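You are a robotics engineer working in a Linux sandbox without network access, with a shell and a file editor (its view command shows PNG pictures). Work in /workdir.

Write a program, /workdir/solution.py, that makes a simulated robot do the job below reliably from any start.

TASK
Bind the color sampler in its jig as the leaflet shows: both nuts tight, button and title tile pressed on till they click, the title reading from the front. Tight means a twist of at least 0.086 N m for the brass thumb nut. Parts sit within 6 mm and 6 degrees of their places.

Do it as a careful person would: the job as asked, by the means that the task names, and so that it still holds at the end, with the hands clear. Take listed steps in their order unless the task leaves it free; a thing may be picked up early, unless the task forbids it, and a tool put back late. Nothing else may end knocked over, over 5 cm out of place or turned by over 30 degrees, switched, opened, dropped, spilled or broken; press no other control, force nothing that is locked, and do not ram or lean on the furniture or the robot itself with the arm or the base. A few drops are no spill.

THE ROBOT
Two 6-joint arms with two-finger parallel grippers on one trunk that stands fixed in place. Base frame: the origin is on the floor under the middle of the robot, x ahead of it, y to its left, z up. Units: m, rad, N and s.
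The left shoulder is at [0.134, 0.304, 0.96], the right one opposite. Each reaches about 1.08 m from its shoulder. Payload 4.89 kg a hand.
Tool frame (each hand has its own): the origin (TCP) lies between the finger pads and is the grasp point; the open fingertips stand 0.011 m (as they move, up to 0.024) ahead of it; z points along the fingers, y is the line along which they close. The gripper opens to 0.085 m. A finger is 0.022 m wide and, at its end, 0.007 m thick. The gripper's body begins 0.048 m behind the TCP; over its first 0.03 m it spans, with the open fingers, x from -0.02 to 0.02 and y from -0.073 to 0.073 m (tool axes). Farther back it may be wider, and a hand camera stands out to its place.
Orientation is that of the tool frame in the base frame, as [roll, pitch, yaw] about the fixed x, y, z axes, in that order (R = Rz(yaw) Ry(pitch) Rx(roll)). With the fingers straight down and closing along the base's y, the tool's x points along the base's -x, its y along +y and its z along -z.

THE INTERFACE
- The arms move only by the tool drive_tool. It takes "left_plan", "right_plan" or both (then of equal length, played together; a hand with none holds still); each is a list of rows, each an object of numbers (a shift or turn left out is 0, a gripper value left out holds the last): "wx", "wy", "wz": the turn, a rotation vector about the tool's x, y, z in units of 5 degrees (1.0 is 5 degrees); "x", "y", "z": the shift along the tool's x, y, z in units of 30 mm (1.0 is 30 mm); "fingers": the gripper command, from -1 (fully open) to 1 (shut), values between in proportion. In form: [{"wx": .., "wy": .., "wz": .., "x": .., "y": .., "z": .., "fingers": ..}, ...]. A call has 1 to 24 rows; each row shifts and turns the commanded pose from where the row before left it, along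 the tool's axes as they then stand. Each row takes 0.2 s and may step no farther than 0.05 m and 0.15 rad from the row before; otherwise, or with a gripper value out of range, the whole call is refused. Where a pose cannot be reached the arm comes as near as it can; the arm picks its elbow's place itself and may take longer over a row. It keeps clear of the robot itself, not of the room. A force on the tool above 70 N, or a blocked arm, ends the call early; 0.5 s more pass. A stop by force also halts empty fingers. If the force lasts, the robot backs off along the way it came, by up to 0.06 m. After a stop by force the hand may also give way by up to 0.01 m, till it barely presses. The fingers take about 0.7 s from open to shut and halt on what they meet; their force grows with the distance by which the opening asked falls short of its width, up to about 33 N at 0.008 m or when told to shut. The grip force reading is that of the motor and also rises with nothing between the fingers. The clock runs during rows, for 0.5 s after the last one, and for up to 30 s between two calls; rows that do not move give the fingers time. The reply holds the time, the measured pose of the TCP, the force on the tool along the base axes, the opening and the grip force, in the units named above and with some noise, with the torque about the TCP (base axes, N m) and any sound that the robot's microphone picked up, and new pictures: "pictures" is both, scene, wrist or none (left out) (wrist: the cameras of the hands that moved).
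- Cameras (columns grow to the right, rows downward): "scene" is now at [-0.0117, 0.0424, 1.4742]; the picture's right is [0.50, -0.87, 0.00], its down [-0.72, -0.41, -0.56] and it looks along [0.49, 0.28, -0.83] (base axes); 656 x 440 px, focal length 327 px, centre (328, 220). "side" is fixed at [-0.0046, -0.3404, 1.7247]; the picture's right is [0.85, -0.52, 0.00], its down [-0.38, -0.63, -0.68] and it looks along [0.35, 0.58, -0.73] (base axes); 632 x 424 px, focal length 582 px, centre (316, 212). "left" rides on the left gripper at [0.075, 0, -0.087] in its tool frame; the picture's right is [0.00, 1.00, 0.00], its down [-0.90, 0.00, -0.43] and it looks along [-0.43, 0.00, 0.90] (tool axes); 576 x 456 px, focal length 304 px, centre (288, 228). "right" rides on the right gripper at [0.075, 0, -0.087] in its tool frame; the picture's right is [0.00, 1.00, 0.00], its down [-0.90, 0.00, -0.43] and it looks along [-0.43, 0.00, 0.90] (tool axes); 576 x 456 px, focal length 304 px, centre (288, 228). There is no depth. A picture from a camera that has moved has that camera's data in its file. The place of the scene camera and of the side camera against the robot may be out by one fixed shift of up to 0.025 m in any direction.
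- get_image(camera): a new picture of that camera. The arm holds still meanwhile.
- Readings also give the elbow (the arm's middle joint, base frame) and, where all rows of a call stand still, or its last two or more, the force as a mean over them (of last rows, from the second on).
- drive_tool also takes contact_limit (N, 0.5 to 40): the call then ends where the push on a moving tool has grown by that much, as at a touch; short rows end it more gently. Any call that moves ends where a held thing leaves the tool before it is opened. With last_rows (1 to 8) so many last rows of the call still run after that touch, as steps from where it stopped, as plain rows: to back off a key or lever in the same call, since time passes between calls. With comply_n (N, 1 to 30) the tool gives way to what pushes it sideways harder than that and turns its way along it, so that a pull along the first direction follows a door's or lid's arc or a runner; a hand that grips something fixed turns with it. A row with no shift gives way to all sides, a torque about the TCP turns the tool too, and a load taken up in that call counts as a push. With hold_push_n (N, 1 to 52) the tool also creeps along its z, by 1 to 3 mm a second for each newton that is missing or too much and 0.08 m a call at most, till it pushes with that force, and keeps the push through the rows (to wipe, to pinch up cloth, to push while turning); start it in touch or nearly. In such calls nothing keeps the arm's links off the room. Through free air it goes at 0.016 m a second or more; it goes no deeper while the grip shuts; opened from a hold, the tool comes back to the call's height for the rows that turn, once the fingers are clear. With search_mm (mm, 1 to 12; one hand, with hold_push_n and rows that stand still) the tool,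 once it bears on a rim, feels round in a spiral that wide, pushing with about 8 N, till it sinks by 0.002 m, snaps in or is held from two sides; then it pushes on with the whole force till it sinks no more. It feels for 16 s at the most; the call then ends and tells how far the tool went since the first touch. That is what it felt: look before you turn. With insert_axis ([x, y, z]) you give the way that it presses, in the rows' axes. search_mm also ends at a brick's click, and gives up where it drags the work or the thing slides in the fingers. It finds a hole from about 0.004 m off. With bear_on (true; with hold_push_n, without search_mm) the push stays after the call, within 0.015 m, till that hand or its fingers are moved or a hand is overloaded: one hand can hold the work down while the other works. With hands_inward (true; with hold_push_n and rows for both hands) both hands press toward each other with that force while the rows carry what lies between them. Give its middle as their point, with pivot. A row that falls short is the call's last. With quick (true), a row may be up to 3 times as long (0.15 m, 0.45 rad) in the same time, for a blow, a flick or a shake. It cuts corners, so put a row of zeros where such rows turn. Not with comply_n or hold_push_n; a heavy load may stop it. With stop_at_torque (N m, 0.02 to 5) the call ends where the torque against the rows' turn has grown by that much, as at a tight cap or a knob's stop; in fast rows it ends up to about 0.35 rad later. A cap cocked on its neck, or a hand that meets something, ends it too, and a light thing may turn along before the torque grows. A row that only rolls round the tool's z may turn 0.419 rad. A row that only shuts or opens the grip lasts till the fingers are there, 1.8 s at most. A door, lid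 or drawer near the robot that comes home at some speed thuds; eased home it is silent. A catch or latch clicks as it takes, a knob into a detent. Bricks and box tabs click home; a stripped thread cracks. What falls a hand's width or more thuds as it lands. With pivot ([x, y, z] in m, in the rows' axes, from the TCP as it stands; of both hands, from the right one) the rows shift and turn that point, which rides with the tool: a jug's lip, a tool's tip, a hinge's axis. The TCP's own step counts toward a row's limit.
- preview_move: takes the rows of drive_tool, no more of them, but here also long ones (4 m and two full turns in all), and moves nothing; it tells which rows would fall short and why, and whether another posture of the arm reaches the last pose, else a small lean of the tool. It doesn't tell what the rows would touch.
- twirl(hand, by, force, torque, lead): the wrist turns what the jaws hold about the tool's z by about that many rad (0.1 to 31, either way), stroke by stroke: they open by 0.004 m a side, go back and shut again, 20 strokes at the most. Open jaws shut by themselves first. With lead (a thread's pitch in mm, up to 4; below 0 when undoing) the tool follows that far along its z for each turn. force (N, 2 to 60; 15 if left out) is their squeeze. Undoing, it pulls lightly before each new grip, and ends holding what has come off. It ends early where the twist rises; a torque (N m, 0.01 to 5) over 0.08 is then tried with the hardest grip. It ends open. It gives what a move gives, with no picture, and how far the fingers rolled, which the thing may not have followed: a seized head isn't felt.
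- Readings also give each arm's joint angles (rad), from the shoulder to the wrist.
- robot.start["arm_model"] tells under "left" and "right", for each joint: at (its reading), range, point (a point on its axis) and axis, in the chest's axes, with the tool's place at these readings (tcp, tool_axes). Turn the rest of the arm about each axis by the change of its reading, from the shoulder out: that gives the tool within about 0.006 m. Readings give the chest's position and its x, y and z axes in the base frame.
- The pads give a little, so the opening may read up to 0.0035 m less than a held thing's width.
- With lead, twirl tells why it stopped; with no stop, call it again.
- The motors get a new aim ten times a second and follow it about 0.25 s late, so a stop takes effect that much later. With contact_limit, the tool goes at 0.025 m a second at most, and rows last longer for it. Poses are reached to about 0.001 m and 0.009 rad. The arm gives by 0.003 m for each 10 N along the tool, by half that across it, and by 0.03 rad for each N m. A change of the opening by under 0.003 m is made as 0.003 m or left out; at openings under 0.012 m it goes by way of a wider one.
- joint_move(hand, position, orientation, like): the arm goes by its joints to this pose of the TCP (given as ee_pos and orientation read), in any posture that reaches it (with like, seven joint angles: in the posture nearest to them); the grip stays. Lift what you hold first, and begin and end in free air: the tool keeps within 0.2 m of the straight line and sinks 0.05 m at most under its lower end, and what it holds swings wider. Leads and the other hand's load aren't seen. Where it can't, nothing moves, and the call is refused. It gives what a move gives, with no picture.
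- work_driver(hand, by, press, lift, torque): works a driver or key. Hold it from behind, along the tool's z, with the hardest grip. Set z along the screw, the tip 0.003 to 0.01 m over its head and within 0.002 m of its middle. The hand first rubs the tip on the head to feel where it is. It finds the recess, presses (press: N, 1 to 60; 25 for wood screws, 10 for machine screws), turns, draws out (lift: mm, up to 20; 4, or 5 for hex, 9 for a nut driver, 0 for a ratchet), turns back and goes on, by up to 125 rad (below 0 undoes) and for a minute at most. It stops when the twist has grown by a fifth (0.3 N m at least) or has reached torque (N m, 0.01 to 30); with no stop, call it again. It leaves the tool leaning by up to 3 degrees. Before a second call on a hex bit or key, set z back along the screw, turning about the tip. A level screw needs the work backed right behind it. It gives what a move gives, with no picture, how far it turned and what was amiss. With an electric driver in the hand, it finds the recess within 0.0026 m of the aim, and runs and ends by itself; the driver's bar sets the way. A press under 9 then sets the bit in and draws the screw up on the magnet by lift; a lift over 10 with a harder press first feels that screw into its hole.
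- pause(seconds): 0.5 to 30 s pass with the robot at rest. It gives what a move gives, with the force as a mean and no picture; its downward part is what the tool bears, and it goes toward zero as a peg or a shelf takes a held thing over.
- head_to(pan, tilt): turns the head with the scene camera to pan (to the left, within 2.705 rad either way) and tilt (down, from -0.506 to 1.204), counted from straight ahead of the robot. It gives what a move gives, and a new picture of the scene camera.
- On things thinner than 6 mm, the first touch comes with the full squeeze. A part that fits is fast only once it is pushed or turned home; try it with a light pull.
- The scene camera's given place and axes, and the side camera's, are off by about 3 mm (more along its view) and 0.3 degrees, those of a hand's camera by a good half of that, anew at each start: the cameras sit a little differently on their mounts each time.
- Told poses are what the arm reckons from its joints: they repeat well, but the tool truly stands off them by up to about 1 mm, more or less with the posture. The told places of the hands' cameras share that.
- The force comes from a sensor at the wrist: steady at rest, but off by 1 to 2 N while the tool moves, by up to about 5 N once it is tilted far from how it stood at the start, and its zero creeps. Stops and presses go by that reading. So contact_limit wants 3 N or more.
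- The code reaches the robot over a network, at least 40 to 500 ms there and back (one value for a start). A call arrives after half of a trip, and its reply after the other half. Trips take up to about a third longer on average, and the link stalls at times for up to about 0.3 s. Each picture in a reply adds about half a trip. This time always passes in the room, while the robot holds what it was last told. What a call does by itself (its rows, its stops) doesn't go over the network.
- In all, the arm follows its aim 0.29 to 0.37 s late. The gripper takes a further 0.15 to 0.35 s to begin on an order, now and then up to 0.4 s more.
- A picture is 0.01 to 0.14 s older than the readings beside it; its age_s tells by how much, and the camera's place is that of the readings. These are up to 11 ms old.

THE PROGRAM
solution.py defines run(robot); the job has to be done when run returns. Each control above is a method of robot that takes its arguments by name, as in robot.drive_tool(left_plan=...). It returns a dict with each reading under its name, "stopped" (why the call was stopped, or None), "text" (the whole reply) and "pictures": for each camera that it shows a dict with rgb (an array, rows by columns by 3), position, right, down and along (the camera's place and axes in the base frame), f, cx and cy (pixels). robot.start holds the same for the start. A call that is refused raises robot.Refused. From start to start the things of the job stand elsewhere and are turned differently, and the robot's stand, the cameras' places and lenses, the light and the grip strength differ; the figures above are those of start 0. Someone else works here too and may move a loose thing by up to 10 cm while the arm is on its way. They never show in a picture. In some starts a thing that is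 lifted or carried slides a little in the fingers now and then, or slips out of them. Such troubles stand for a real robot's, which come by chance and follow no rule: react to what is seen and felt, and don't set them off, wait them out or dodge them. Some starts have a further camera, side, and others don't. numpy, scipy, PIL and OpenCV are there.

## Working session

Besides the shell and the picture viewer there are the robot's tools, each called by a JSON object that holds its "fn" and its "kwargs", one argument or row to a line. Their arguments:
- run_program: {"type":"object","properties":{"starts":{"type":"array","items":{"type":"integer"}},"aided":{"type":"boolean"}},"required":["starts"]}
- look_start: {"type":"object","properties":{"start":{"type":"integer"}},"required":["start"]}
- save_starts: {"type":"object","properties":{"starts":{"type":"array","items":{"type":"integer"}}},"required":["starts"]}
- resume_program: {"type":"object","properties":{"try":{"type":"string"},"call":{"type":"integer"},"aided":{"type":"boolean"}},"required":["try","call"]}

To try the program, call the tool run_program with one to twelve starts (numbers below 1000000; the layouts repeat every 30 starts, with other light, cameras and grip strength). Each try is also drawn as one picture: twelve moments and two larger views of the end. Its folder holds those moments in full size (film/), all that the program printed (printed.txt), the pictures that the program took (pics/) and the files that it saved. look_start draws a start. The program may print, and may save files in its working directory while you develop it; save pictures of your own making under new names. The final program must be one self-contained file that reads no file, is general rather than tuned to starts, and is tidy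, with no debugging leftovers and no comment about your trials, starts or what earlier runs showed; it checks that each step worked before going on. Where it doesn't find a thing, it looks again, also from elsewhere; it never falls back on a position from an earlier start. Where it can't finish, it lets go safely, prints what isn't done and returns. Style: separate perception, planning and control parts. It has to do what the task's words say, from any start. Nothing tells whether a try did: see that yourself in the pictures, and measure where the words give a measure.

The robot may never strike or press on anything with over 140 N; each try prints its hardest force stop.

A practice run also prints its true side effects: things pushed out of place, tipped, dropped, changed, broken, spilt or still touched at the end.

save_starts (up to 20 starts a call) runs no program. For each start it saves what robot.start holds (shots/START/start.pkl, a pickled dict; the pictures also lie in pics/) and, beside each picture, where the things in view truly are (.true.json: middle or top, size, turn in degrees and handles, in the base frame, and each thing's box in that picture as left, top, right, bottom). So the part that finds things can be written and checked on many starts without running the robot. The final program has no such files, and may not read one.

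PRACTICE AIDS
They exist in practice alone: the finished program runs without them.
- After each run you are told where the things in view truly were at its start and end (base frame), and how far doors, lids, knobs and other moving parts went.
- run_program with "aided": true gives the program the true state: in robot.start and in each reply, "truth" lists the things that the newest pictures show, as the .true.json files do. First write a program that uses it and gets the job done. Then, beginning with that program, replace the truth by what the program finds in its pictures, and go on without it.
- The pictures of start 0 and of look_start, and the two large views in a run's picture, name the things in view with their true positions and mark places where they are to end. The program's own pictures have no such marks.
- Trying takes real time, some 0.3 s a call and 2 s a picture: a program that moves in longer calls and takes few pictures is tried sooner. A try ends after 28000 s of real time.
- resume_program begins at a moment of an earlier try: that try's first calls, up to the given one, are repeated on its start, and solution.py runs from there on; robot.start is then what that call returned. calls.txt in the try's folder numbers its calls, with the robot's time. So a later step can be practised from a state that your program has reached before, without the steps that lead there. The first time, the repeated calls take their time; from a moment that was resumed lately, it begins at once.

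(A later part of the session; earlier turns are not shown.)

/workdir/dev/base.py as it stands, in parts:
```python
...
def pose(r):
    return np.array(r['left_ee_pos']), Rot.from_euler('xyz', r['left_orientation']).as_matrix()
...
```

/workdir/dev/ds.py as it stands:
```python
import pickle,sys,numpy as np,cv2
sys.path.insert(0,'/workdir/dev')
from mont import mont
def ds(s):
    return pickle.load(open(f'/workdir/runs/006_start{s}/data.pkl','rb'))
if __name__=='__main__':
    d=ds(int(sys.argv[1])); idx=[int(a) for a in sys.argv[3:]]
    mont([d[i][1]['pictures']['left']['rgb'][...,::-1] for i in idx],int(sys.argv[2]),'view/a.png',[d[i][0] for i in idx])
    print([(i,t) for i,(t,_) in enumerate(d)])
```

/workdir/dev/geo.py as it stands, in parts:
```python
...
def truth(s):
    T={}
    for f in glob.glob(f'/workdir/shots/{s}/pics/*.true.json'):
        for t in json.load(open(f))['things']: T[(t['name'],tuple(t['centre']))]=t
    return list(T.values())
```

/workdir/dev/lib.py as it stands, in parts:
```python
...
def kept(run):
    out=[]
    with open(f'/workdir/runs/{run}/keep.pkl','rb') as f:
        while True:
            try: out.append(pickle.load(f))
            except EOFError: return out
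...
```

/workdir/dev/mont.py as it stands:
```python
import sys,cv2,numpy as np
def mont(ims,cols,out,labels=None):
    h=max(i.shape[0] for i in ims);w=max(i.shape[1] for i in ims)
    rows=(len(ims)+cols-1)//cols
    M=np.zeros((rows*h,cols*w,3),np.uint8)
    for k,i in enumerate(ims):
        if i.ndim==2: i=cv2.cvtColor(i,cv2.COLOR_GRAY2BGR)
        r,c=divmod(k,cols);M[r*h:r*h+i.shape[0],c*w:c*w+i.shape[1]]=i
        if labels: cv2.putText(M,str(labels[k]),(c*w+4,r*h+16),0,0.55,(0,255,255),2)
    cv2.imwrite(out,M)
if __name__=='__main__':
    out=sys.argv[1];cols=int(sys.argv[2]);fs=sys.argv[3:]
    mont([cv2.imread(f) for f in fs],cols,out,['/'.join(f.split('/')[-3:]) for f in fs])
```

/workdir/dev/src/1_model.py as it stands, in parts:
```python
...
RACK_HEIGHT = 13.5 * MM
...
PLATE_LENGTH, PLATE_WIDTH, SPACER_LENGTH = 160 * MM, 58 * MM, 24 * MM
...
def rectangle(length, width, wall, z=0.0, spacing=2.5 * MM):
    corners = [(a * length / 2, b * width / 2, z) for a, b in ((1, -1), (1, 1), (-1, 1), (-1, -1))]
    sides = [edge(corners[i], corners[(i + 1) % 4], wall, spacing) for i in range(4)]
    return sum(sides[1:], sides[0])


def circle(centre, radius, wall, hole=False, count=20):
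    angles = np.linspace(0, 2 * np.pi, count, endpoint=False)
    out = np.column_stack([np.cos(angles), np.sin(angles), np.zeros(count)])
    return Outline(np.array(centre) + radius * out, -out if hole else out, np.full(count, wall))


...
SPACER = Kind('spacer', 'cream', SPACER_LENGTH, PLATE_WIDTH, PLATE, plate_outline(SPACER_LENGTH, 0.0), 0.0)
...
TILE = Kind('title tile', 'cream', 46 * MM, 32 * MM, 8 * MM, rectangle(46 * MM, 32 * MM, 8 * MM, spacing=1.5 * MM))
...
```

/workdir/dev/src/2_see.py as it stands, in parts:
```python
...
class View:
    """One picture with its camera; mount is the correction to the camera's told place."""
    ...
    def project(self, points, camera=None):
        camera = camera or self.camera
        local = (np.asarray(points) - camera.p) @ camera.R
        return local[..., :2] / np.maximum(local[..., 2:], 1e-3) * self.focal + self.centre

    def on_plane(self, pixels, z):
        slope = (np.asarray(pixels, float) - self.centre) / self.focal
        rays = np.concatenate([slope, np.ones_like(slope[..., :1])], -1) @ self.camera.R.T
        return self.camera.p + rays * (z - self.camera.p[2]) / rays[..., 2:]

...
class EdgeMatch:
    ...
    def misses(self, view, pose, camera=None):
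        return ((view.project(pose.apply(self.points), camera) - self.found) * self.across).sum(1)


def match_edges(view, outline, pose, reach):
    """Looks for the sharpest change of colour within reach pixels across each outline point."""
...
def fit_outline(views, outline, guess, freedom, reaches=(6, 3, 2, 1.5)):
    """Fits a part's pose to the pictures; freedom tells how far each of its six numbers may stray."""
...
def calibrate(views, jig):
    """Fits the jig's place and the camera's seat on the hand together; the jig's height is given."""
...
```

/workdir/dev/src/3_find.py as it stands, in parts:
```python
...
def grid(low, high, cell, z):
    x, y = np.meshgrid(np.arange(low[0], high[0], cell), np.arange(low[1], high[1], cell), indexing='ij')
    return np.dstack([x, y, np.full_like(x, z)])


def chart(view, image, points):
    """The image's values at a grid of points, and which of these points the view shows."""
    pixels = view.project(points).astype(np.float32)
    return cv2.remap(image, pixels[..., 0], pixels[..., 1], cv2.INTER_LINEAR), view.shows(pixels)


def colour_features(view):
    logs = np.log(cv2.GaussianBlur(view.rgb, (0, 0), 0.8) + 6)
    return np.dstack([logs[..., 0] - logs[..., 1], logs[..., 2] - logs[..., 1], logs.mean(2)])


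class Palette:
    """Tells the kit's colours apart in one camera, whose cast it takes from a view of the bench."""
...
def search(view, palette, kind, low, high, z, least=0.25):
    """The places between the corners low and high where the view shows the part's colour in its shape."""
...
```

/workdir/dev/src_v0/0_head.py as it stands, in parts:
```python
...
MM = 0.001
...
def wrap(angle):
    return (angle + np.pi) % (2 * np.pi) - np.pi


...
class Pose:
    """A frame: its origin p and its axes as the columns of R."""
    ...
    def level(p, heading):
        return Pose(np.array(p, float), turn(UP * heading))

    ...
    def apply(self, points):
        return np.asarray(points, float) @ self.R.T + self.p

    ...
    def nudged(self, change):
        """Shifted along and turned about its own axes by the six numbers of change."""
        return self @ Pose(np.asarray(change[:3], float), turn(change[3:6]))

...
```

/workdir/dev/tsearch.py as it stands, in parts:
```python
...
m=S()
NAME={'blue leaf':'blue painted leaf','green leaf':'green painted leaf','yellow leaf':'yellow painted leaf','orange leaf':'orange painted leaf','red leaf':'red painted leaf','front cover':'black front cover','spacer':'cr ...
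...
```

View /workdir/view/a.png

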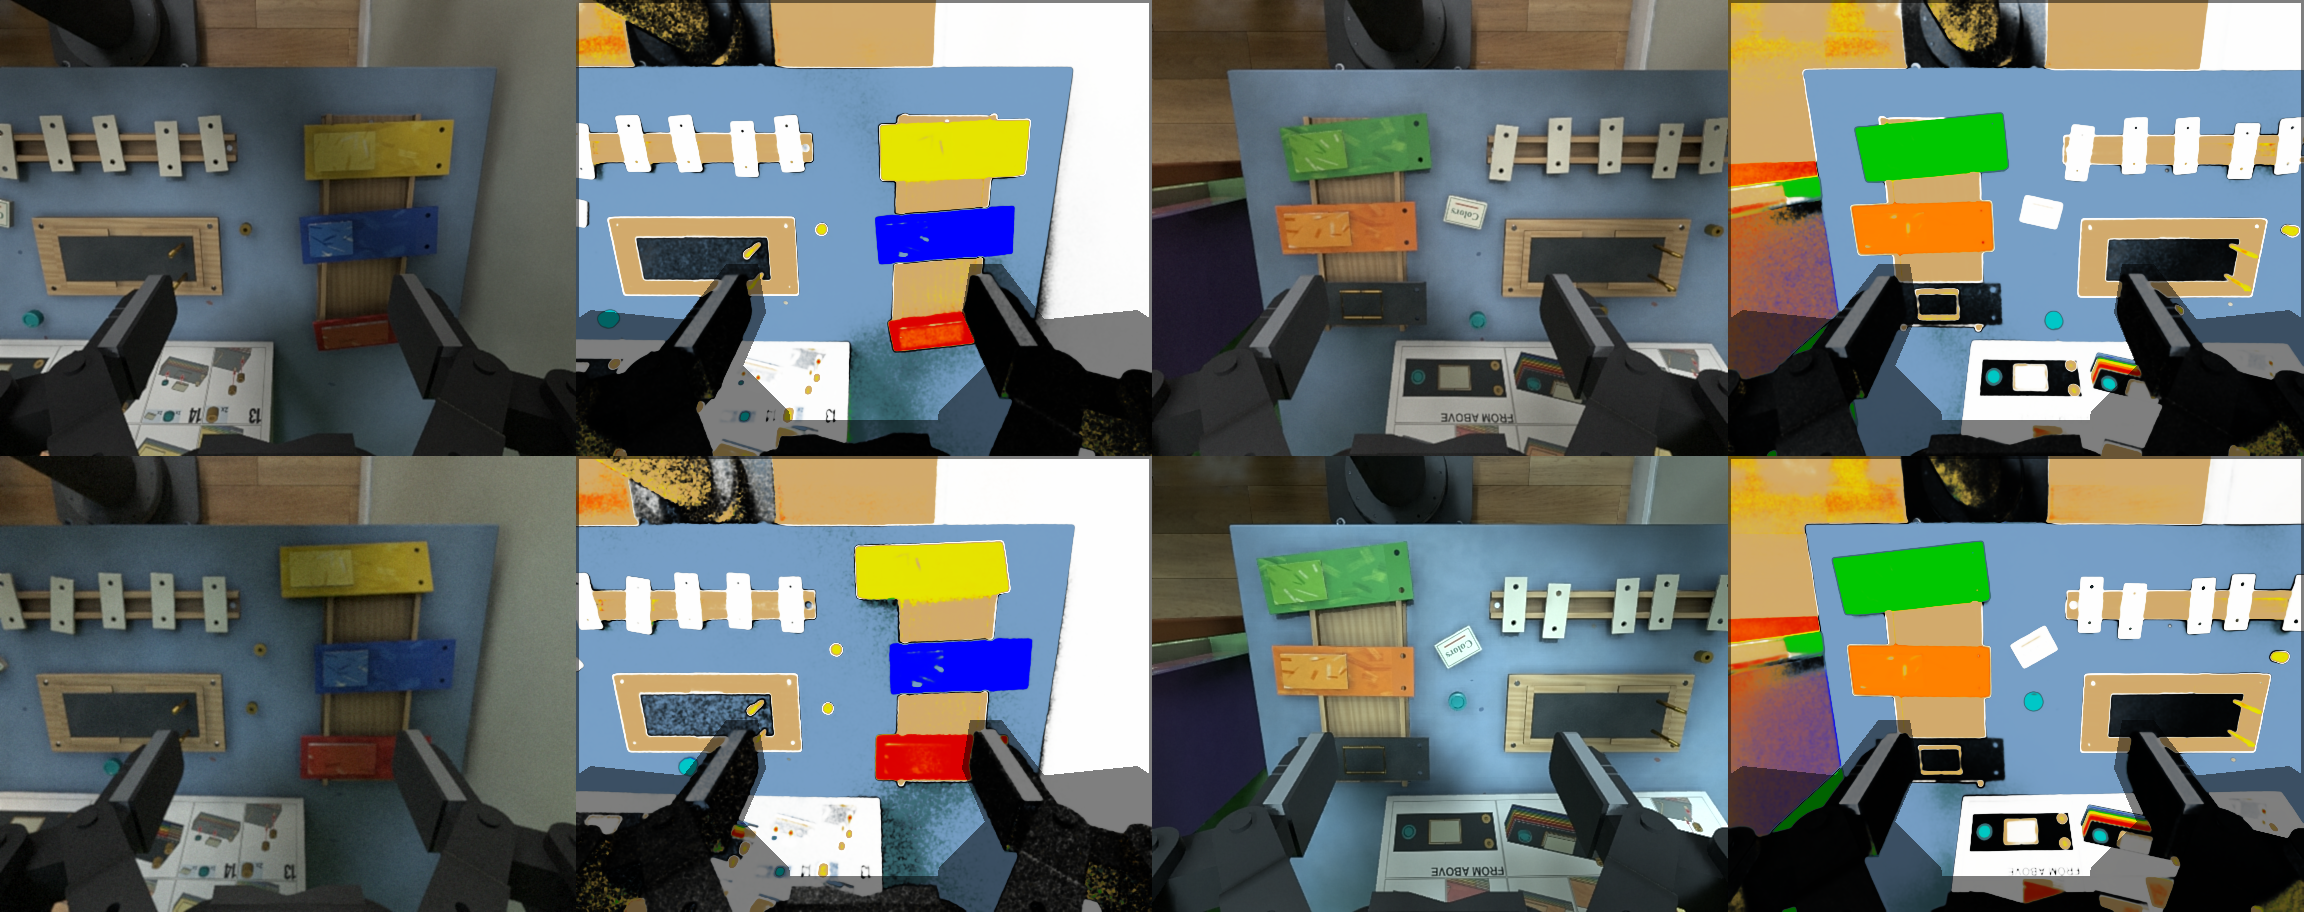

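```bash
cd /workdir && cat >> dev/src/3_find.py <<'E'


def resting_guesses(kind, sighting, table_z):
    """The ways in which a sighted part may lie: flat at several heights or, if a plate, leaning."""
    ways = [(lift, 0.0) for lift in (0.0, RACK_HEIGHT, 28 * MM, 44 * MM)]
    if kind.plate:
        ways += [(PLATE_WIDTH / 2 * np.sin(roll), side * roll) for roll in (0.22, 0.45) for side in (1, -1)]
    pixel = sighting.view.project(sighting.pose.p)
    for lift, roll in ways:
        place = sighting.view.on_plane(pixel, table_z + lift + kind.height)
        yield Pose.level(place, sighting.pose.heading).nudged([0, 0, 0, roll, 0, 0])


def end_for_end(pose):
    return pose.nudged([0, 0, 0, 0, 0, np.pi])


def underline_side(view, tile):
    """How much redder the tile is along its underline's place than along the opposite line."""
    line = grid((-12 * MM, 7.3 * MM), (12 * MM, 9 * MM), 0.5 * MM, 0.0)
    redness = colour_features(view)[..., 0]
    return np.subtract(*[chart(view, redness, pose.apply(line))[0].mean() for pose in (tile, end_for_end(tile))])


def measure(views, kind, sighting, table_z):
    """Fits a sighted part to close pictures, trying each way in which it may lie."""
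    tilt = 0.1 if kind.plate else 0.0
    freedom = [8 * MM, 8 * MM, 5 * MM, tilt, tilt, 0.0 if kind.round else 0.15]
    fits = [fit_outline(views, kind.outline, guess, freedom, (9, 5, 3, 2, 1.5))
            for guess in resting_guesses(kind, sighting, table_z)]
    best = max(fits, key=lambda fit: fit.support)
    if kind is TILE and underline_side(views[0], best.pose) < 0:
        best.pose = end_for_end(best.pose)
    elif kind.plate and kind is not SPACER:
        ends = [fit_outline(views, kind.outline, pose, freedom, (3, 2, 1.5)) for pose in (best.pose, end_for_end(best.pose))]
        best = max(ends, key=lambda fit: fit.support)
    return best
E
cat > dev/tmeas.py <<'E'
import sys,time; sys.path.insert(0,'/workdir/dev')
from tsearch import *
K={v:[k for k in kinds if k.name==n][0] for n,v in NAME.items()}
for s in (40,42,44,50,52,57):
    d=ds(s); T={}
    for _,r in d:
        for t in r.get('truth') or []: T[(t['name'],tuple(t['centre']))]=t
    T=list(T.values())
    jy=[t for t in T if t['name']=='black front cover'][0]['centre'][1]+.285
    V=lambda i,mt=np.zeros(6): m.View(d[i][1]['pictures']['left'],mt,0.085)
    mount,jf=m.calibrate([V(i) for i in (3,4,5,6,7)],m.Pose.level([.49,jy,.752],np.pi/2)); print(s,jf)
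    pal=m.Palette(V(1),(0.28,jy-.1),(0.6,jy+.4))
    for i in range(8,len(d)):
        k=K[d[i][0]]; v=V(i,mount); t0=time.time()
        t=min([t for t in T if t['name']==d[i][0]],key=lambda t:np.linalg.norm(v.tool.p[:2]-t['centre'][:2]))
        c=np.array(t['centre'][:2])
        f=m.search(v,pal,k,c-.025,c+.025,0.7565 if k.plate else .74+k.height)
        if not f: print('  NONE',k.name); continue
        fit=m.measure([v],k,f[0],0.74)
        print(f"  {k.name:12s} sc {f[0].score:.2f} sup {fit.support:.2f} n{fit.count} d{((fit.pose.p[:2]-c)*1e3).round(1)} z{fit.pose.p[2]*1e3:.1f} dh{np.degrees(m.wrap(fit.pose.heading-np.radians(t['yaw']+180))):.1f} lean {np.degrees(fit.pose.lean):.1f}/{t['tilt']} {time.time()-t0:.1f}s", f'{m.underline_side(v,fit.pose):.2f}' if k is m.TILE else '')
E
python3 dev/tmeas.py
```

```text
40 Fit(pose=<[488.96 315.   752.  ] h89.80 lean[0. 0.]>, support=0.9411764705882353, count=1343)
  red leaf     sc 0.90 sup 0.94 n244 d[-1.   0.2] z753.0 dh-0.2 lean 11.8/12 0.3s 
  yellow leaf  sc 0.76 sup 1.00 n250 d[-0.5  0. ] z756.7 dh-0.3 lean 0.5/0 0.3s 
  blue leaf    sc 0.97 sup 0.98 n250 d[-0.4  0.1] z756.5 dh0.1 lean 0.1/0 0.3s 
  nut          sc 0.93 sup 0.76 n33 d[-1.1  4.7] z759.5 dh19.0 lean 0.0/0 0.1s 
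  spacer       sc 0.85 sup 0.97 n76 d[-1.3  0.2] z756.6 dh-0.5 lean 1.5/0 0.3s 
  nut          sc 0.94 sup 1.00 n34 d[-1.  0.] z750.8 dh-5.0 lean 0.0/0 0.1s 
  spacer       sc 0.84 sup 0.99 n76 d[-1.4  0.6] z756.4 dh-0.5 lean 0.9/0 0.3s 
  button       sc 0.95 sup 0.57 n28 d[0.5 9.8] z762.6 dh-6.0 lean 0.0/0 0.1s 
  title tile   sc 0.78 sup 0.96 n51 d[0.  2.9] z747.7 dh-0.3 lean 0.0/0 0.2s 0.08
  front cover  sc 0.77 sup 0.88 n328 d[-0.8  0.3] z757.1 dh-0.1 lean 0.4/0 0.3s 
  orange leaf  sc 0.94 sup 1.00 n250 d[-1.1  0.4] z756.2 dh0.0 lean 0.3/0 0.3s 
  green leaf   sc 0.99 sup 0.96 n249 d[-0.5  0.8] z756.4 dh-0.2 lean 0.4/0 0.3s 
42 Fit(pose=<[488.98 315.25 752.  ] h90.26 lean[0. 0.]>, support=0.8705357142857143, count=1344)
  yellow leaf  sc 0.70 sup 1.00 n249 d[-1.2 -0.1] z756.6 dh0.6 lean 0.3/0 0.3s 
  red leaf     sc 0.89 sup 0.93 n243 d[-1.6  0.4] z753.0 dh-0.1 lean 15.5/16 0.3s 
  blue leaf    sc 0.96 sup 0.98 n249 d[-1.1 -0.5] z756.5 dh0.5 lean 0.7/0 0.3s 
  nut          sc 0.93 sup 0.47 n34 d[-0.1 10. ] z763.0 dh79.0 lean 0.0/0 0.1s 
  nut          sc 0.95 sup 0.48 n33 d[-1.4 20.9] z793.7 dh-18.0 lean 0.0/0 0.1s 
  spacer       sc 0.91 sup 0.99 n76 d[-1.   0.1] z756.6 dh0.5 lean 1.0/0 0.2s 
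  spacer       sc 0.93 sup 1.00 n76 d[-1.2 -0.3] z756.5 dh0.4 lean 0.8/0 0.2s 
  button       sc 0.99 sup 0.62 n29 d[ 0.  16.3] z774.9 dh-30.0 lean 0.0/0 0.1s 
  title tile   sc 0.82 sup 1.00 n81 d[-1.  2.] z747.8 dh-0.1 lean 0.0/0 0.2s 0.44
  front cover  sc 0.71 sup 0.83 n330 d[-1.1 -0.3] z756.7 dh0.3 lean 4.3/0 0.3s 
  green leaf   sc 0.99 sup 0.89 n251 d[ 0.1 -0.4] z755.4 dh0.5 lean 0.8/0 0.3s 
  orange leaf  sc 0.95 sup 1.00 n251 d[-1.2 -0.1] z756.6 dh0.2 lean 0.2/0 0.3s 
44 Fit(pose=<[490.82 314.79 752.  ] h90.08 lean[0. 0.]>, support=0.9806114839671887, count=1341)
  red leaf     sc 0.82 sup 0.94 n193 d[ 0.4 -0.2] z755.9 dh0.8 lean 19.3/19 0.3s 
  yellow leaf  sc 0.73 sup 0.98 n250 d[0.6 0.5] z756.7 dh0.3 lean 0.7/0 0.3s 
  blue leaf    sc 0.97 sup 1.00 n249 d[ 0.6 -0.1] z756.6 dh-0.1 lean 0.3/0 0.3s 
  nut          sc 0.94 sup 1.00 n34 d[ 1.1 -0.4] z750.0 dh-110.0 lean 0.0/0 0.1s 
  spacer       sc 0.92 sup 1.00 n76 d[ 1.  -0.4] z756.6 dh0.2 lean 1.2/0 0.3s 
  spacer       sc 0.94 sup 1.00 n76 d[ 0.6 -0.2] z756.3 dh-0.8 lean 3.1/0 0.2s 
  nut          sc 0.94 sup 1.00 n33 d[1.2 0.1] z750.2 dh7.0 lean 0.0/0 0.1s 
  button       sc 0.96 sup 0.66 n29 d[2.5 9. ] z762.2 dh3.0 lean 0.0/0 0.1s 
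  title tile   sc 0.89 sup 1.00 n81 d[1.2 1.7] z749.8 dh0.1 lean 0.0/0 0.2s 0.32
  green leaf   sc 0.99 sup 0.98 n251 d[0.9 0.1] z755.8 dh0.5 lean 0.1/0 0.3s 
  front cover  sc 0.71 sup 0.81 n331 d[ 0.9 -0.3] z757.0 dh0.1 lean 0.4/0 0.3s 
  orange leaf  sc 0.96 sup 0.98 n249 d[ 0.4 -0.4] z756.5 dh-0.2 lean 0.1/0 0.3s 
50 Fit(pose=<[490.35 364.49 752.  ] h90.20 lean[0. 0.]>, support=0.9717261904761905, count=1344)
  red leaf     sc 0.98 sup 0.98 n248 d[ 0.3 -0.5] z756.4 dh0.3 lean 0.3/0 0.3s 
  yellow leaf  sc 0.84 sup 0.99 n250 d[-0.3 -0.1] z756.2 dh0.6 lean 0.3/0 0.3s 
  blue leaf    sc 0.96 sup 0.98 n250 d[ 0.1 -0.9] z756.3 dh0.1 lean 0.3/0 0.3s 
  nut          sc 0.96 sup 0.62 n34 d[-0.7 12.5] z776.8 dh16.0 lean 0.0/0 0.1s 
  spacer       sc 0.72 sup 0.97 n76 d[ 0.4 -0.7] z756.2 dh0.2 lean 0.8/0 0.2s 
  nut          sc 0.92 sup 1.00 n34 d[0.6 3.9] z759.2 dh1.0 lean 0.0/0 0.1s 
  spacer       sc 0.92 sup 1.00 n76 d[ 0.2 -0.9] z756.1 dh0.1 lean 0.4/0 0.2s 
  button       sc 0.96 sup 0.61 n28 d[0.6 1.4] z747.7 dh-33.0 lean 0.0/0 0.1s 
  title tile   sc 0.88 sup 1.00 n81 d[0.5 0.2] z747.7 dh0.5 lean 0.0/0 0.2s 0.37
  green leaf   sc 0.99 sup 0.92 n250 d[ 1.1 -0.7] z755.9 dh-0.2 lean 0.5/0 0.3s 
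  orange leaf  sc 0.95 sup 0.98 n249 d[ 0. -1.] z756.5 dh0.0 lean 0.3/0 0.3s 
  front cover  sc 0.68 sup 0.80 n330 d[ 0.9 -0.8] z756.6 dh0.2 lean 0.2/0 0.3s 
52 Fit(pose=<[489.68 315.77 752.  ] h89.98 lean[0. 0.]>, support=0.9055059523809523, count=1344)
  yellow leaf  sc 0.74 sup 0.97 n250 d[-0.3  0.3] z756.9 dh-0.4 lean 0.4/0 0.3s 
  red leaf     sc 0.97 sup 0.94 n249 d[-0.1  0.7] z756.4 dh0.3 lean 0.5/0 0.3s 
  blue leaf    sc 0.96 sup 0.94 n249 d[-0.1  0.8] z756.5 dh-0.3 lean 0.5/0 0.3s 
  nut          sc 0.95 sup 1.00 n34 d[-0.1  4.6] z758.6 dh-45.0 lean 0.0/0 0.1s 
  nut          sc 0.96 sup 0.82 n34 d[0.1 5.6] z759.1 dh-18.0 lean 0.0/0 0.1s 
  spacer       sc 0.95 sup 0.96 n76 d[-0.7  0.8] z756.9 dh-0.3 lean 1.2/0 0.2s 
  spacer       sc 0.96 sup 0.96 n76 d[-0.4  0.7] z756.9 dh-0.7 lean 1.7/0 0.2s 
  title tile   sc 0.93 sup 1.00 n81 d[-0.4  1.8] z749.0 dh-0.4 lean 0.0/0 0.2s 0.25
  button       sc 0.99 sup 0.57 n28 d[2.1 4. ] z748.9 dh-12.0 lean 0.0/0 0.1s 
  front cover  sc 0.67 sup 0.74 n329 d[0.1 0.9] z756.1 dh0.0 lean 0.4/0 0.4s 
  orange leaf  sc 0.96 sup 0.96 n250 d[0.  0.8] z756.8 dh-0.0 lean 0.5/0 0.3s 
  green leaf   sc 0.99 sup 0.90 n249 d[-0.2  0.6] z755.3 dh-0.2 lean 0.5/0 0.3s 
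57 Fit(pose=<[491.5  265.98 752.  ] h89.81 lean[0. 0.]>, support=0.9567809239940388, count=1342)
  red leaf     sc 0.88 sup 1.00 n255 d[1.4 0.7] z741.9 dh0.4 lean 0.2/0 0.3s 
  blue leaf    sc 0.95 sup 0.98 n251 d[1.2 1.3] z756.1 dh0.1 lean 0.2/0 0.3s 
  yellow leaf  sc 0.78 sup 1.00 n251 d[1.5 1.2] z756.1 dh0.4 lean 0.4/0 0.3s 
  nut          sc 0.91 sup 1.00 n33 d[1.6 1. ] z751.3 dh89.0 lean 0.0/0 0.1s 
  nut          sc 0.93 sup 1.00 n33 d[2.1 1.6] z751.2 dh-37.0 lean 0.0/0 0.1s 
  spacer       sc 0.79 sup 1.00 n76 d[1.3 0.6] z756.3 dh-0.3 lean 1.1/0 0.3s 
  spacer       sc 0.77 sup 1.00 n77 d[1.7 0.3] z756.1 dh0.1 lean 0.7/0 0.3s 
  title tile   sc 0.67 sup 0.99 n81 d[ 2.9 -0.7] z741.3 dh-0.1 lean 0.0/0 0.2s 0.12
  button       sc 0.95 sup 0.57 n28 d[ 4.  10.1] z762.6 dh-34.0 lean 0.0/0 0.1s 
  green leaf   sc 0.98 sup 0.96 n251 d[1.7 0.2] z756.1 dh-0.1 lean 0.1/0 0.3s 
  front cover  sc 0.77 sup 0.82 n329 d[2.1 0.7] z756.9 dh-0.1 lean 0.3/0 0.3s 
  orange leaf  sc 0.95 sup 0.99 n250 d[1.2 0.8] z756.6 dh-0.5 lean 0.6/0 0.3s 
```

```bash
cd /workdir && python3 - <<'E'
import sys; sys.path.insert(0,'dev')
from tsearch import *
ims=[]
def crop(v,P,half,z=5):
    c=v.project(np.array(P)); M=np.array([[1/z,0,c[0]-half],[0,1/z,c[1]-half]])
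    im=cv2.warpAffine(v.rgb,M,(2*half*z,2*half*z),flags=cv2.INTER_CUBIC|cv2.WARP_INVERSE_MAP)
    return bgr(im*1.5)
for run,items in (('013_start0',[(3,'button'),(4,'button'),(5,'button'),(7,'button'),(8,'tile'),(9,'tile'),(10,'tile'),(12,'tile')]),('014_start0',[(1,'nut'),(2,'nut'),(3,'nut'),(4,'nut'),(5,'nut'),(9,'nut'),(10,'nut'),(11,'nut')])):
    K=[o for t,o in kept(run) if t=='view']
    for i,n in items:
        pic,p,R,op,mt,tr=K[i]; v=m.View(pic,mt,op)
        t=min([t for t in tr if n in t['name']],key=lambda t:np.linalg.norm(t['centre']-v.camera.p))
        ims.append(crop(v,t['centre'],70,3))
mont(ims,4,'view/a.png')
E
```

```text
(no output)
```

View /workdir/view/a.png

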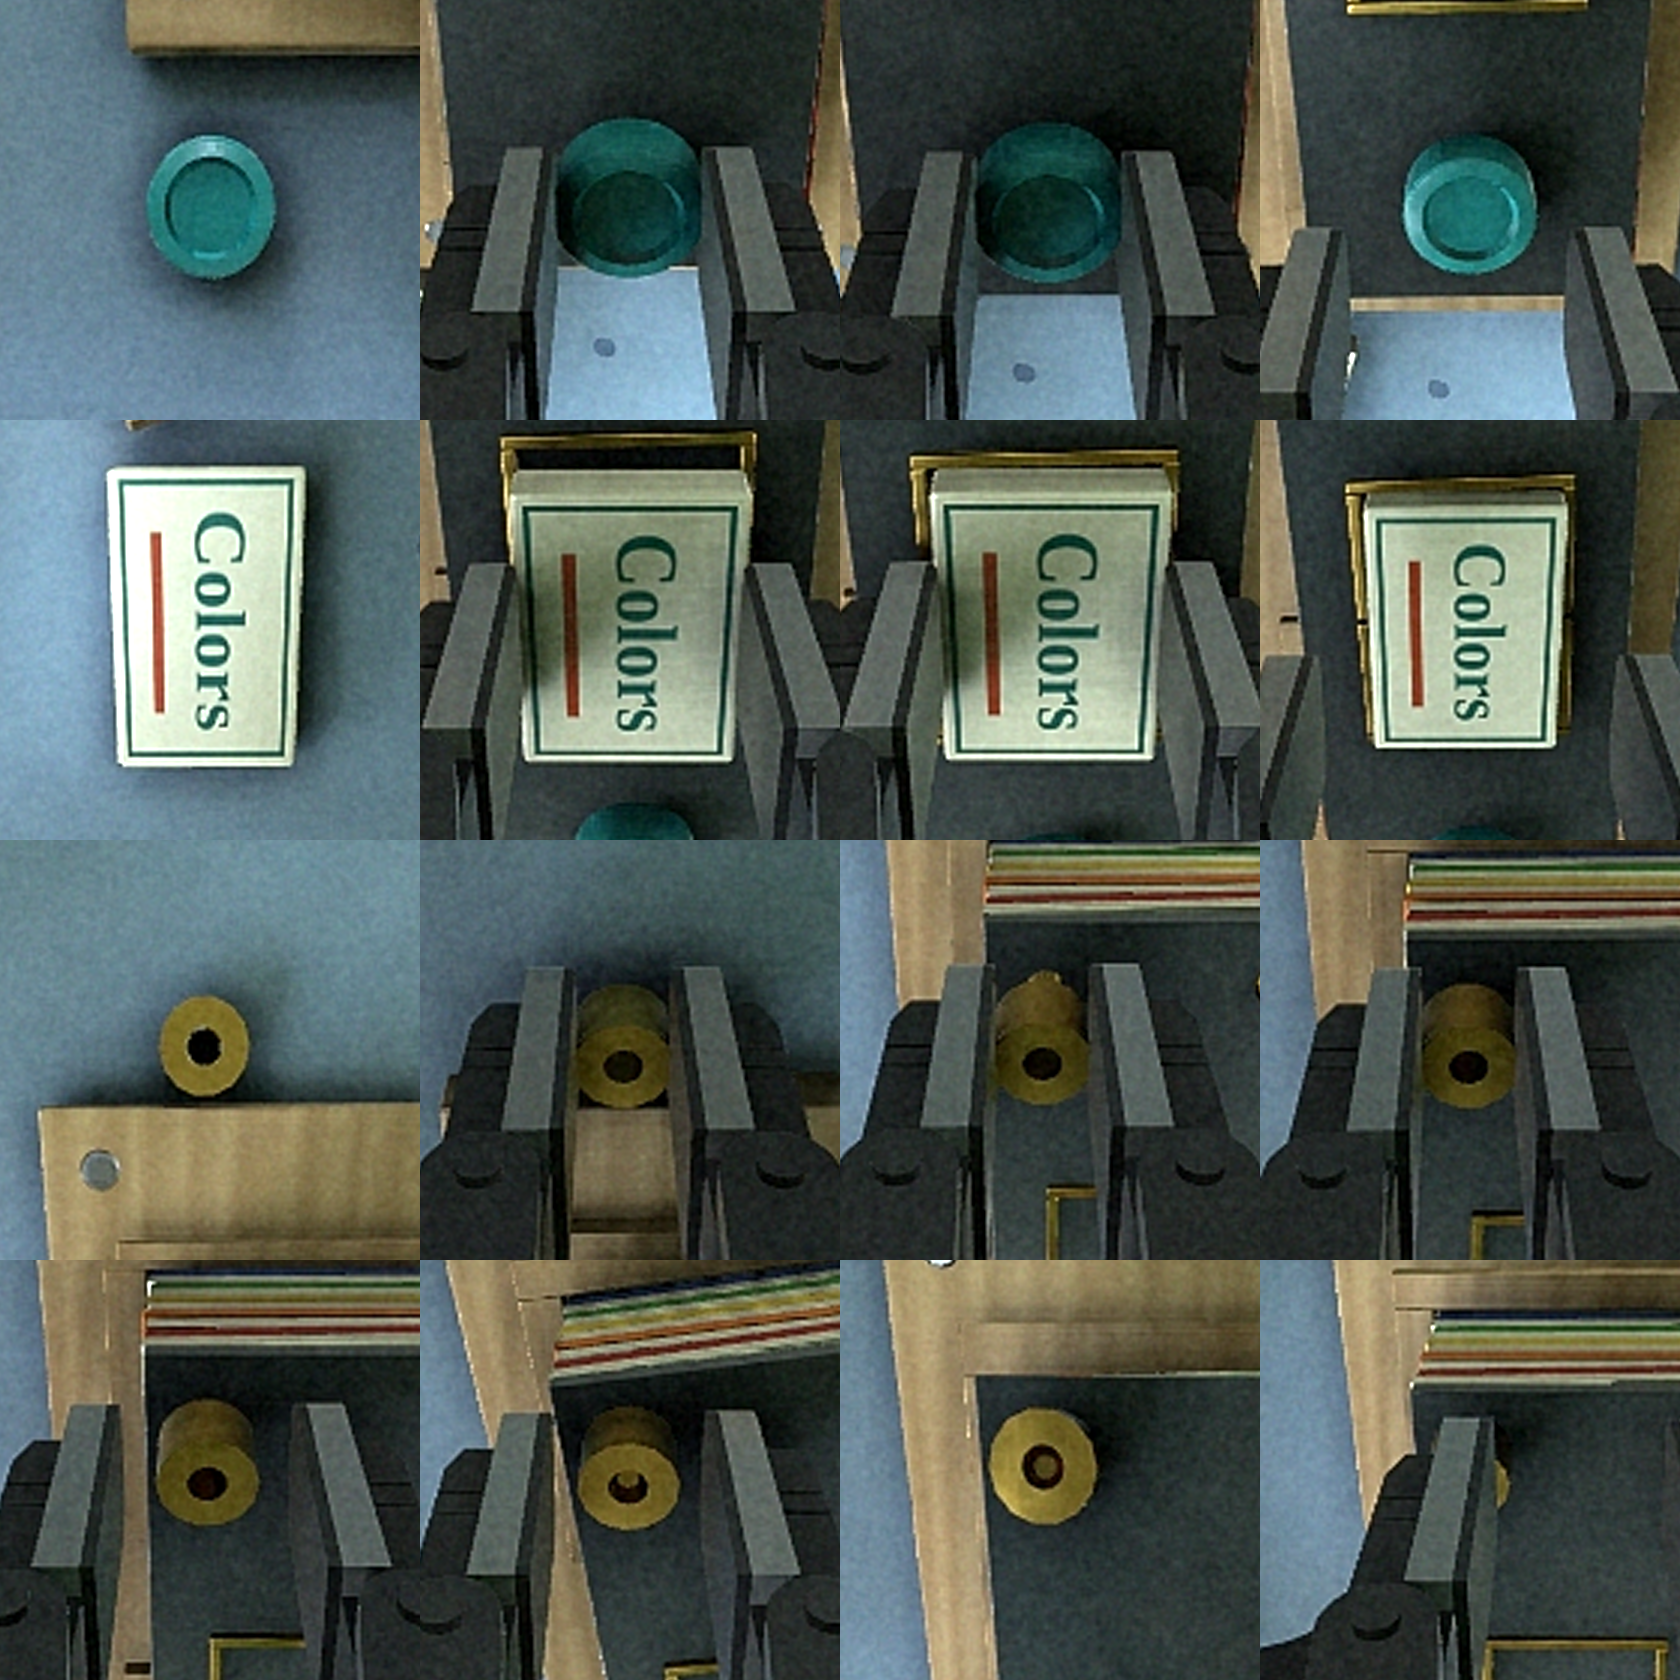

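```bash
cd /workdir && cat > dev/tsmall.py <<'E'
import sys,time; sys.path.insert(0,'/workdir/dev')
from tsearch import *
MM=1e-3
data={}
for s in (40,42,44,50,52,57):
    d=ds(s); T={}
    for _,r in d:
        for t in r.get('truth') or []: T[(t['name'],tuple(t['centre']))]=t
    T=list(T.values())
    jy=[t for t in T if t['name']=='black front cover'][0]['centre'][1]+.285
    V=lambda i,mt=np.zeros(6): m.View(d[i][1]['pictures']['left'],mt,0.085)
    mount,jf=m.calibrate([V(i) for i in (3,4,5,6,7)],m.Pose.level([.49,jy,.752],np.pi/2))
    off=jf.pose.p[:2]-[.49,jy]
    pal=m.Palette(V(1),(0.28,jy-.1),(0.6,jy+.4))
    for i in range(8,len(d)):
        v=V(i,mount)
        t=min([t for t in T if t['name']==d[i][0]],key=lambda t:np.linalg.norm(v.tool.p[:2]-t['centre'][:2]))
        data.setdefault(d[i][0],[]).append((v,np.array(t['centre'][:2])+off,np.radians(t['yaw']+180),pal))
def resid(views,o,poses,reach=2.5):
    out=[]
    for v,p in zip(views,poses):
        mt=m.match_edges(v,o,p,reach); e=-mt.misses(v,p); out.append(np.median(e[mt.weight>.1]) if (mt.weight>.1).any() else np.nan)
    return np.round(out,1)
if __name__=='__main__':
  for h in (7,7.5,8,8.5,9):
   for r in (10.7,11,11.2):
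    o=m.circle((0,0,0),r*MM,h*MM,count=48)+m.circle((0,0,-h*MM),r*MM,-h*MM,count=48)
    F=[m.fit_outline([v],o,m.Pose.level([*c,.74+h*MM],hd),[3*MM,3*MM,0,0,0,0],(4,3,2,1.5)) for v,c,hd,_ in data['teal button']]
    print('button',h,r,np.round([f.support for f in F],2),np.mean([f.pose.p[:2]-c for f,(v,c,_,_) in zip(F,data['teal button'])],0)*1e3)
  for h in (10.5,11,11.5):
   for r in (6.8,7):
    o=m.circle((0,0,0),r*MM,h*MM,count=40)+m.circle((0,0,-h*MM),r*MM,-h*MM,count=40)+m.circle((0,0,0),2.5*MM,0,hole=True)
    F=[m.fit_outline([v],o,m.Pose.level([*c,.74+h*MM],hd),[3*MM,3*MM,0,0,0,0],(4,3,2,1.5)) for v,c,hd,_ in data['brass thumb nut']]
    print('nut',h,r,np.round([f.support for f in F],2),np.mean([f.pose.p[:2]-c for f,(v,c,_,_) in zip(F,data['brass thumb nut'])],0)*1e3)
  for sh in (0,0.5,1,1.5):
    sp=1.5*MM
    line=m.rectangle(27.6*MM,2*MM,0,spacing=sp); line.points[:,1]+=8.1*MM
    parts=dict(top=m.rectangle(46*MM,32*MM,7*MM,z=-sh*MM,spacing=sp),foot=m.rectangle(46*MM,32*MM,-7*MM,z=-8*MM,spacing=sp),inner=m.rectangle(40.6*MM,26.6*MM,0,spacing=sp),line=line)
    o=sum(list(parts.values())[1:],parts['top'])
    F=[m.fit_outline([v],o,m.Pose.level([*c,.748],hd),[3*MM,3*MM,0,0,0,.05],(2,1.5,1.5)) for v,c,hd,_ in data['title tile']]
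    print('tile',sh,np.round([f.support for f in F],2),np.mean([f.pose.p[:2]-c for f,(v,c,_,_) in zip(F,data['title tile'])],0)*1e3)
    for n,p in parts.items(): print('   ',n,resid([x[0] for x in data['title tile']],p,[f.pose for f in F],1.5))
E
python3 dev/tsmall.py
```

```text
button 7 10.7 [0.67 0.52 0.68 0.58 0.63 0.63] [0.6351 0.0897]
button 7 11 [1.   0.91 0.96 0.94 0.9  0.94] [ 0.4488 -0.3076]
button 7 11.2 [0.92 0.94 0.89 0.94 0.92 0.94] [ 0.4458 -0.3474]
button 7.5 10.7 [0.71 0.62 0.77 0.63 0.75 0.69] [ 0.5914 -0.0062]
button 7.5 11 [0.98 0.94 0.94 0.96 0.92 0.96] [ 0.4429 -0.195 ]
button 7.5 11.2 [0.9  0.94 0.87 0.88 0.85 0.94] [ 0.4504 -0.2435]
button 8 10.7 [0.87 0.69 0.88 0.83 0.79 0.85] [ 0.4785 -0.042 ]
button 8 11 [0.98 0.94 0.92 0.96 0.94 0.94] [ 0.4463 -0.0881]
button 8 11.2 [0.88 0.92 0.83 0.79 0.69 0.9 ] [ 0.4724 -0.1477]
button 8.5 10.7 [1.   0.92 0.94 0.92 0.87 0.92] [0.449  0.0656]
button 8.5 11 [0.96 0.94 0.88 0.92 0.92 0.96] [0.4531 0.0354]
button 8.5 11.2 [0.71 0.92 0.65 0.71 0.62 0.8 ] [ 0.5035 -0.0894]
button 9 10.7 [1.   0.96 0.98 0.98 0.88 0.94] [0.434  0.1774]
button 9 11 [0.9  0.94 0.8  0.86 0.83 0.96] [0.4641 0.1693]
button 9 11.2 [0.6  0.7  0.53 0.59 0.54 0.57] [ 0.496  -0.0372]
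nut 10.5 6.8 [0.87 0.87 0.77 0.84 0.87 0.92 0.87 0.74 0.73 0.76 0.83 0.97] [ 0.2223 -0.076 ]
nut 10.5 7 [0.95 0.97 0.87 0.95 0.9  0.92 0.92 0.9  0.87 0.81 0.9  1.  ] [0.2553 0.0433]
nut 11 6.8 [0.92 0.94 0.82 0.97 0.92 0.92 0.92 0.79 0.84 0.83 0.89 1.  ] [0.2352 0.1689]
nut 11 7 [0.94 0.98 0.89 0.95 0.9  0.92 0.89 0.9  0.87 0.87 0.92 1.  ] [0.2626 0.2191]
nut 11.5 6.8 [0.95 0.95 0.92 0.98 0.94 0.92 0.95 0.85 0.84 0.9  0.9  1.  ] [0.2448 0.3606]
nut 11.5 7 [0.92 0.98 0.92 0.95 0.9  0.92 0.84 0.92 0.89 0.87 0.95 1.  ] [0.2684 0.3848]
tile 0 [0.94 0.92 1.   0.99 0.93 0.94] [0.2838 0.4548]
    top [-0.3 -0.1  0.  -0.1  0.1  0.1]
    foot [-0.3  0.5 -0.  -0.1  0.  -0.1]
    inner [-0.3 -0.2 -0.4 -0.3 -0.5 -0.3]
    line [-0.1 -0.1 -0.3 -0.3 -0.2 -0. ]
tile 0.5 [0.94 0.93 1.   1.   0.89 0.95] [0.2876 0.3642]
    top [-0.1  0.   0.1  0.   0.2  0.2]
    foot [-0.2  0.6  0.  -0.1  0.1 -0.1]
    inner [-0.3 -0.2 -0.3 -0.2 -0.4 -0.2]
    line [-0.2 -0.1 -0.2 -0.3 -0.2 -0.1]
tile 1 [0.95 0.94 0.93 0.98 0.88 0.95] [0.2933 0.2671]
    top [0.1 0.1 0.3 0.1 0.3 0.3]
    foot [-0.1  0.6  0.1  0.   0.1  0. ]
    inner [-0.3 -0.2 -0.3 -0.2 -0.4 -0.2]
    line [-0.3 -0.2 -0.3 -0.3 -0.2 -0.2]
tile 1.5 [0.9  0.93 0.89 0.94 0.85 0.87] [0.2844 0.2658]
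    top [0.4 0.3 0.5 0.3 0.5 0.4]
    foot [-0.1  0.6  0.1  0.   0.1 -0. ]
    inner [-0.3 -0.2 -0.3 -0.2 -0.4 -0.2]
    line [-0.3 -0.2 -0.3 -0.2 -0.2 -0.2]
```

```bash
cd /workdir && python3 - <<'E'
import sys; sys.path.insert(0,'dev')
from ds import *
import geo
ims=[];lab=[]
for s in (57,40,42,44):
    d=ds(s)
    for i,(t,r) in enumerate(d):
        if t=='red painted leaf':
            ims.append(cv2.convertScaleAbs(r['pictures']['left']['rgb'][...,::-1],alpha=1.6)); lab.append(f'{s} {t}')
for s,i in ((35,1),(36,2),(47,2),(46,1)):
    d=ds(s); im=d[i][1]['pictures']['left']['rgb'][...,::-1]
    x0=240 if i==1 else 60
    ims.append(cv2.resize(im[60:410 if s==46 else 288,x0:x0+288][-228:],None,fx=2,fy=2,interpolation=cv2.INTER_CUBIC)); lab.append(s)
mont(ims,4,'view/a.png',lab)
for s in (5,6,17,7,16,27,10,12,14,28):
    T=geo.truth(s); jy=[t for t in T if t['name']=='black front cover'][0]['centre'][1]+.285
    print(s,round(jy,3),[(t['name'][:6],round(t['centre'][0],3),round(t['centre'][1]-jy,3),t['yaw'],t['tilt'],t['foot_top_z']) for t in T if 'leaf' in t['name'] and (t['tilt']>2 or t['centre'][2]<.75 or 'leaflet' in t['name'])])
E
```

```text
5 0.315 [('yellow', 0.322, 0.262, -88.0, 25, [0.74, 0.772])]
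6 0.315 [('green ', 0.323, -0.272, -91.0, 28, [0.74, 0.773])]
17 0.265 [('green ', 0.323, -0.265, -90.0, 28, [0.74, 0.773])]
7 0.315 [('red pa', 0.625, 0.274, -96.0, 0, [0.74, 0.746])]
16 0.315 [('red pa', 0.643, 0.3, -97.0, 0, [0.74, 0.746])]
27 0.265 [('red pa', 0.64, 0.292, -105.0, 0, [0.74, 0.746])]
10 0.315 [('red pa', 0.602, 0.315, -72.0, 12, [0.74, 0.767])]
12 0.315 [('red pa', 0.6, 0.299, -96.0, 16, [0.74, 0.766])]
14 0.315 [('red pa', 0.587, 0.308, -81.0, 19, [0.74, 0.773])]
28 0.315 [('red pa', 0.593, 0.308, -83.0, 18, [0.74, 0.769])]
```

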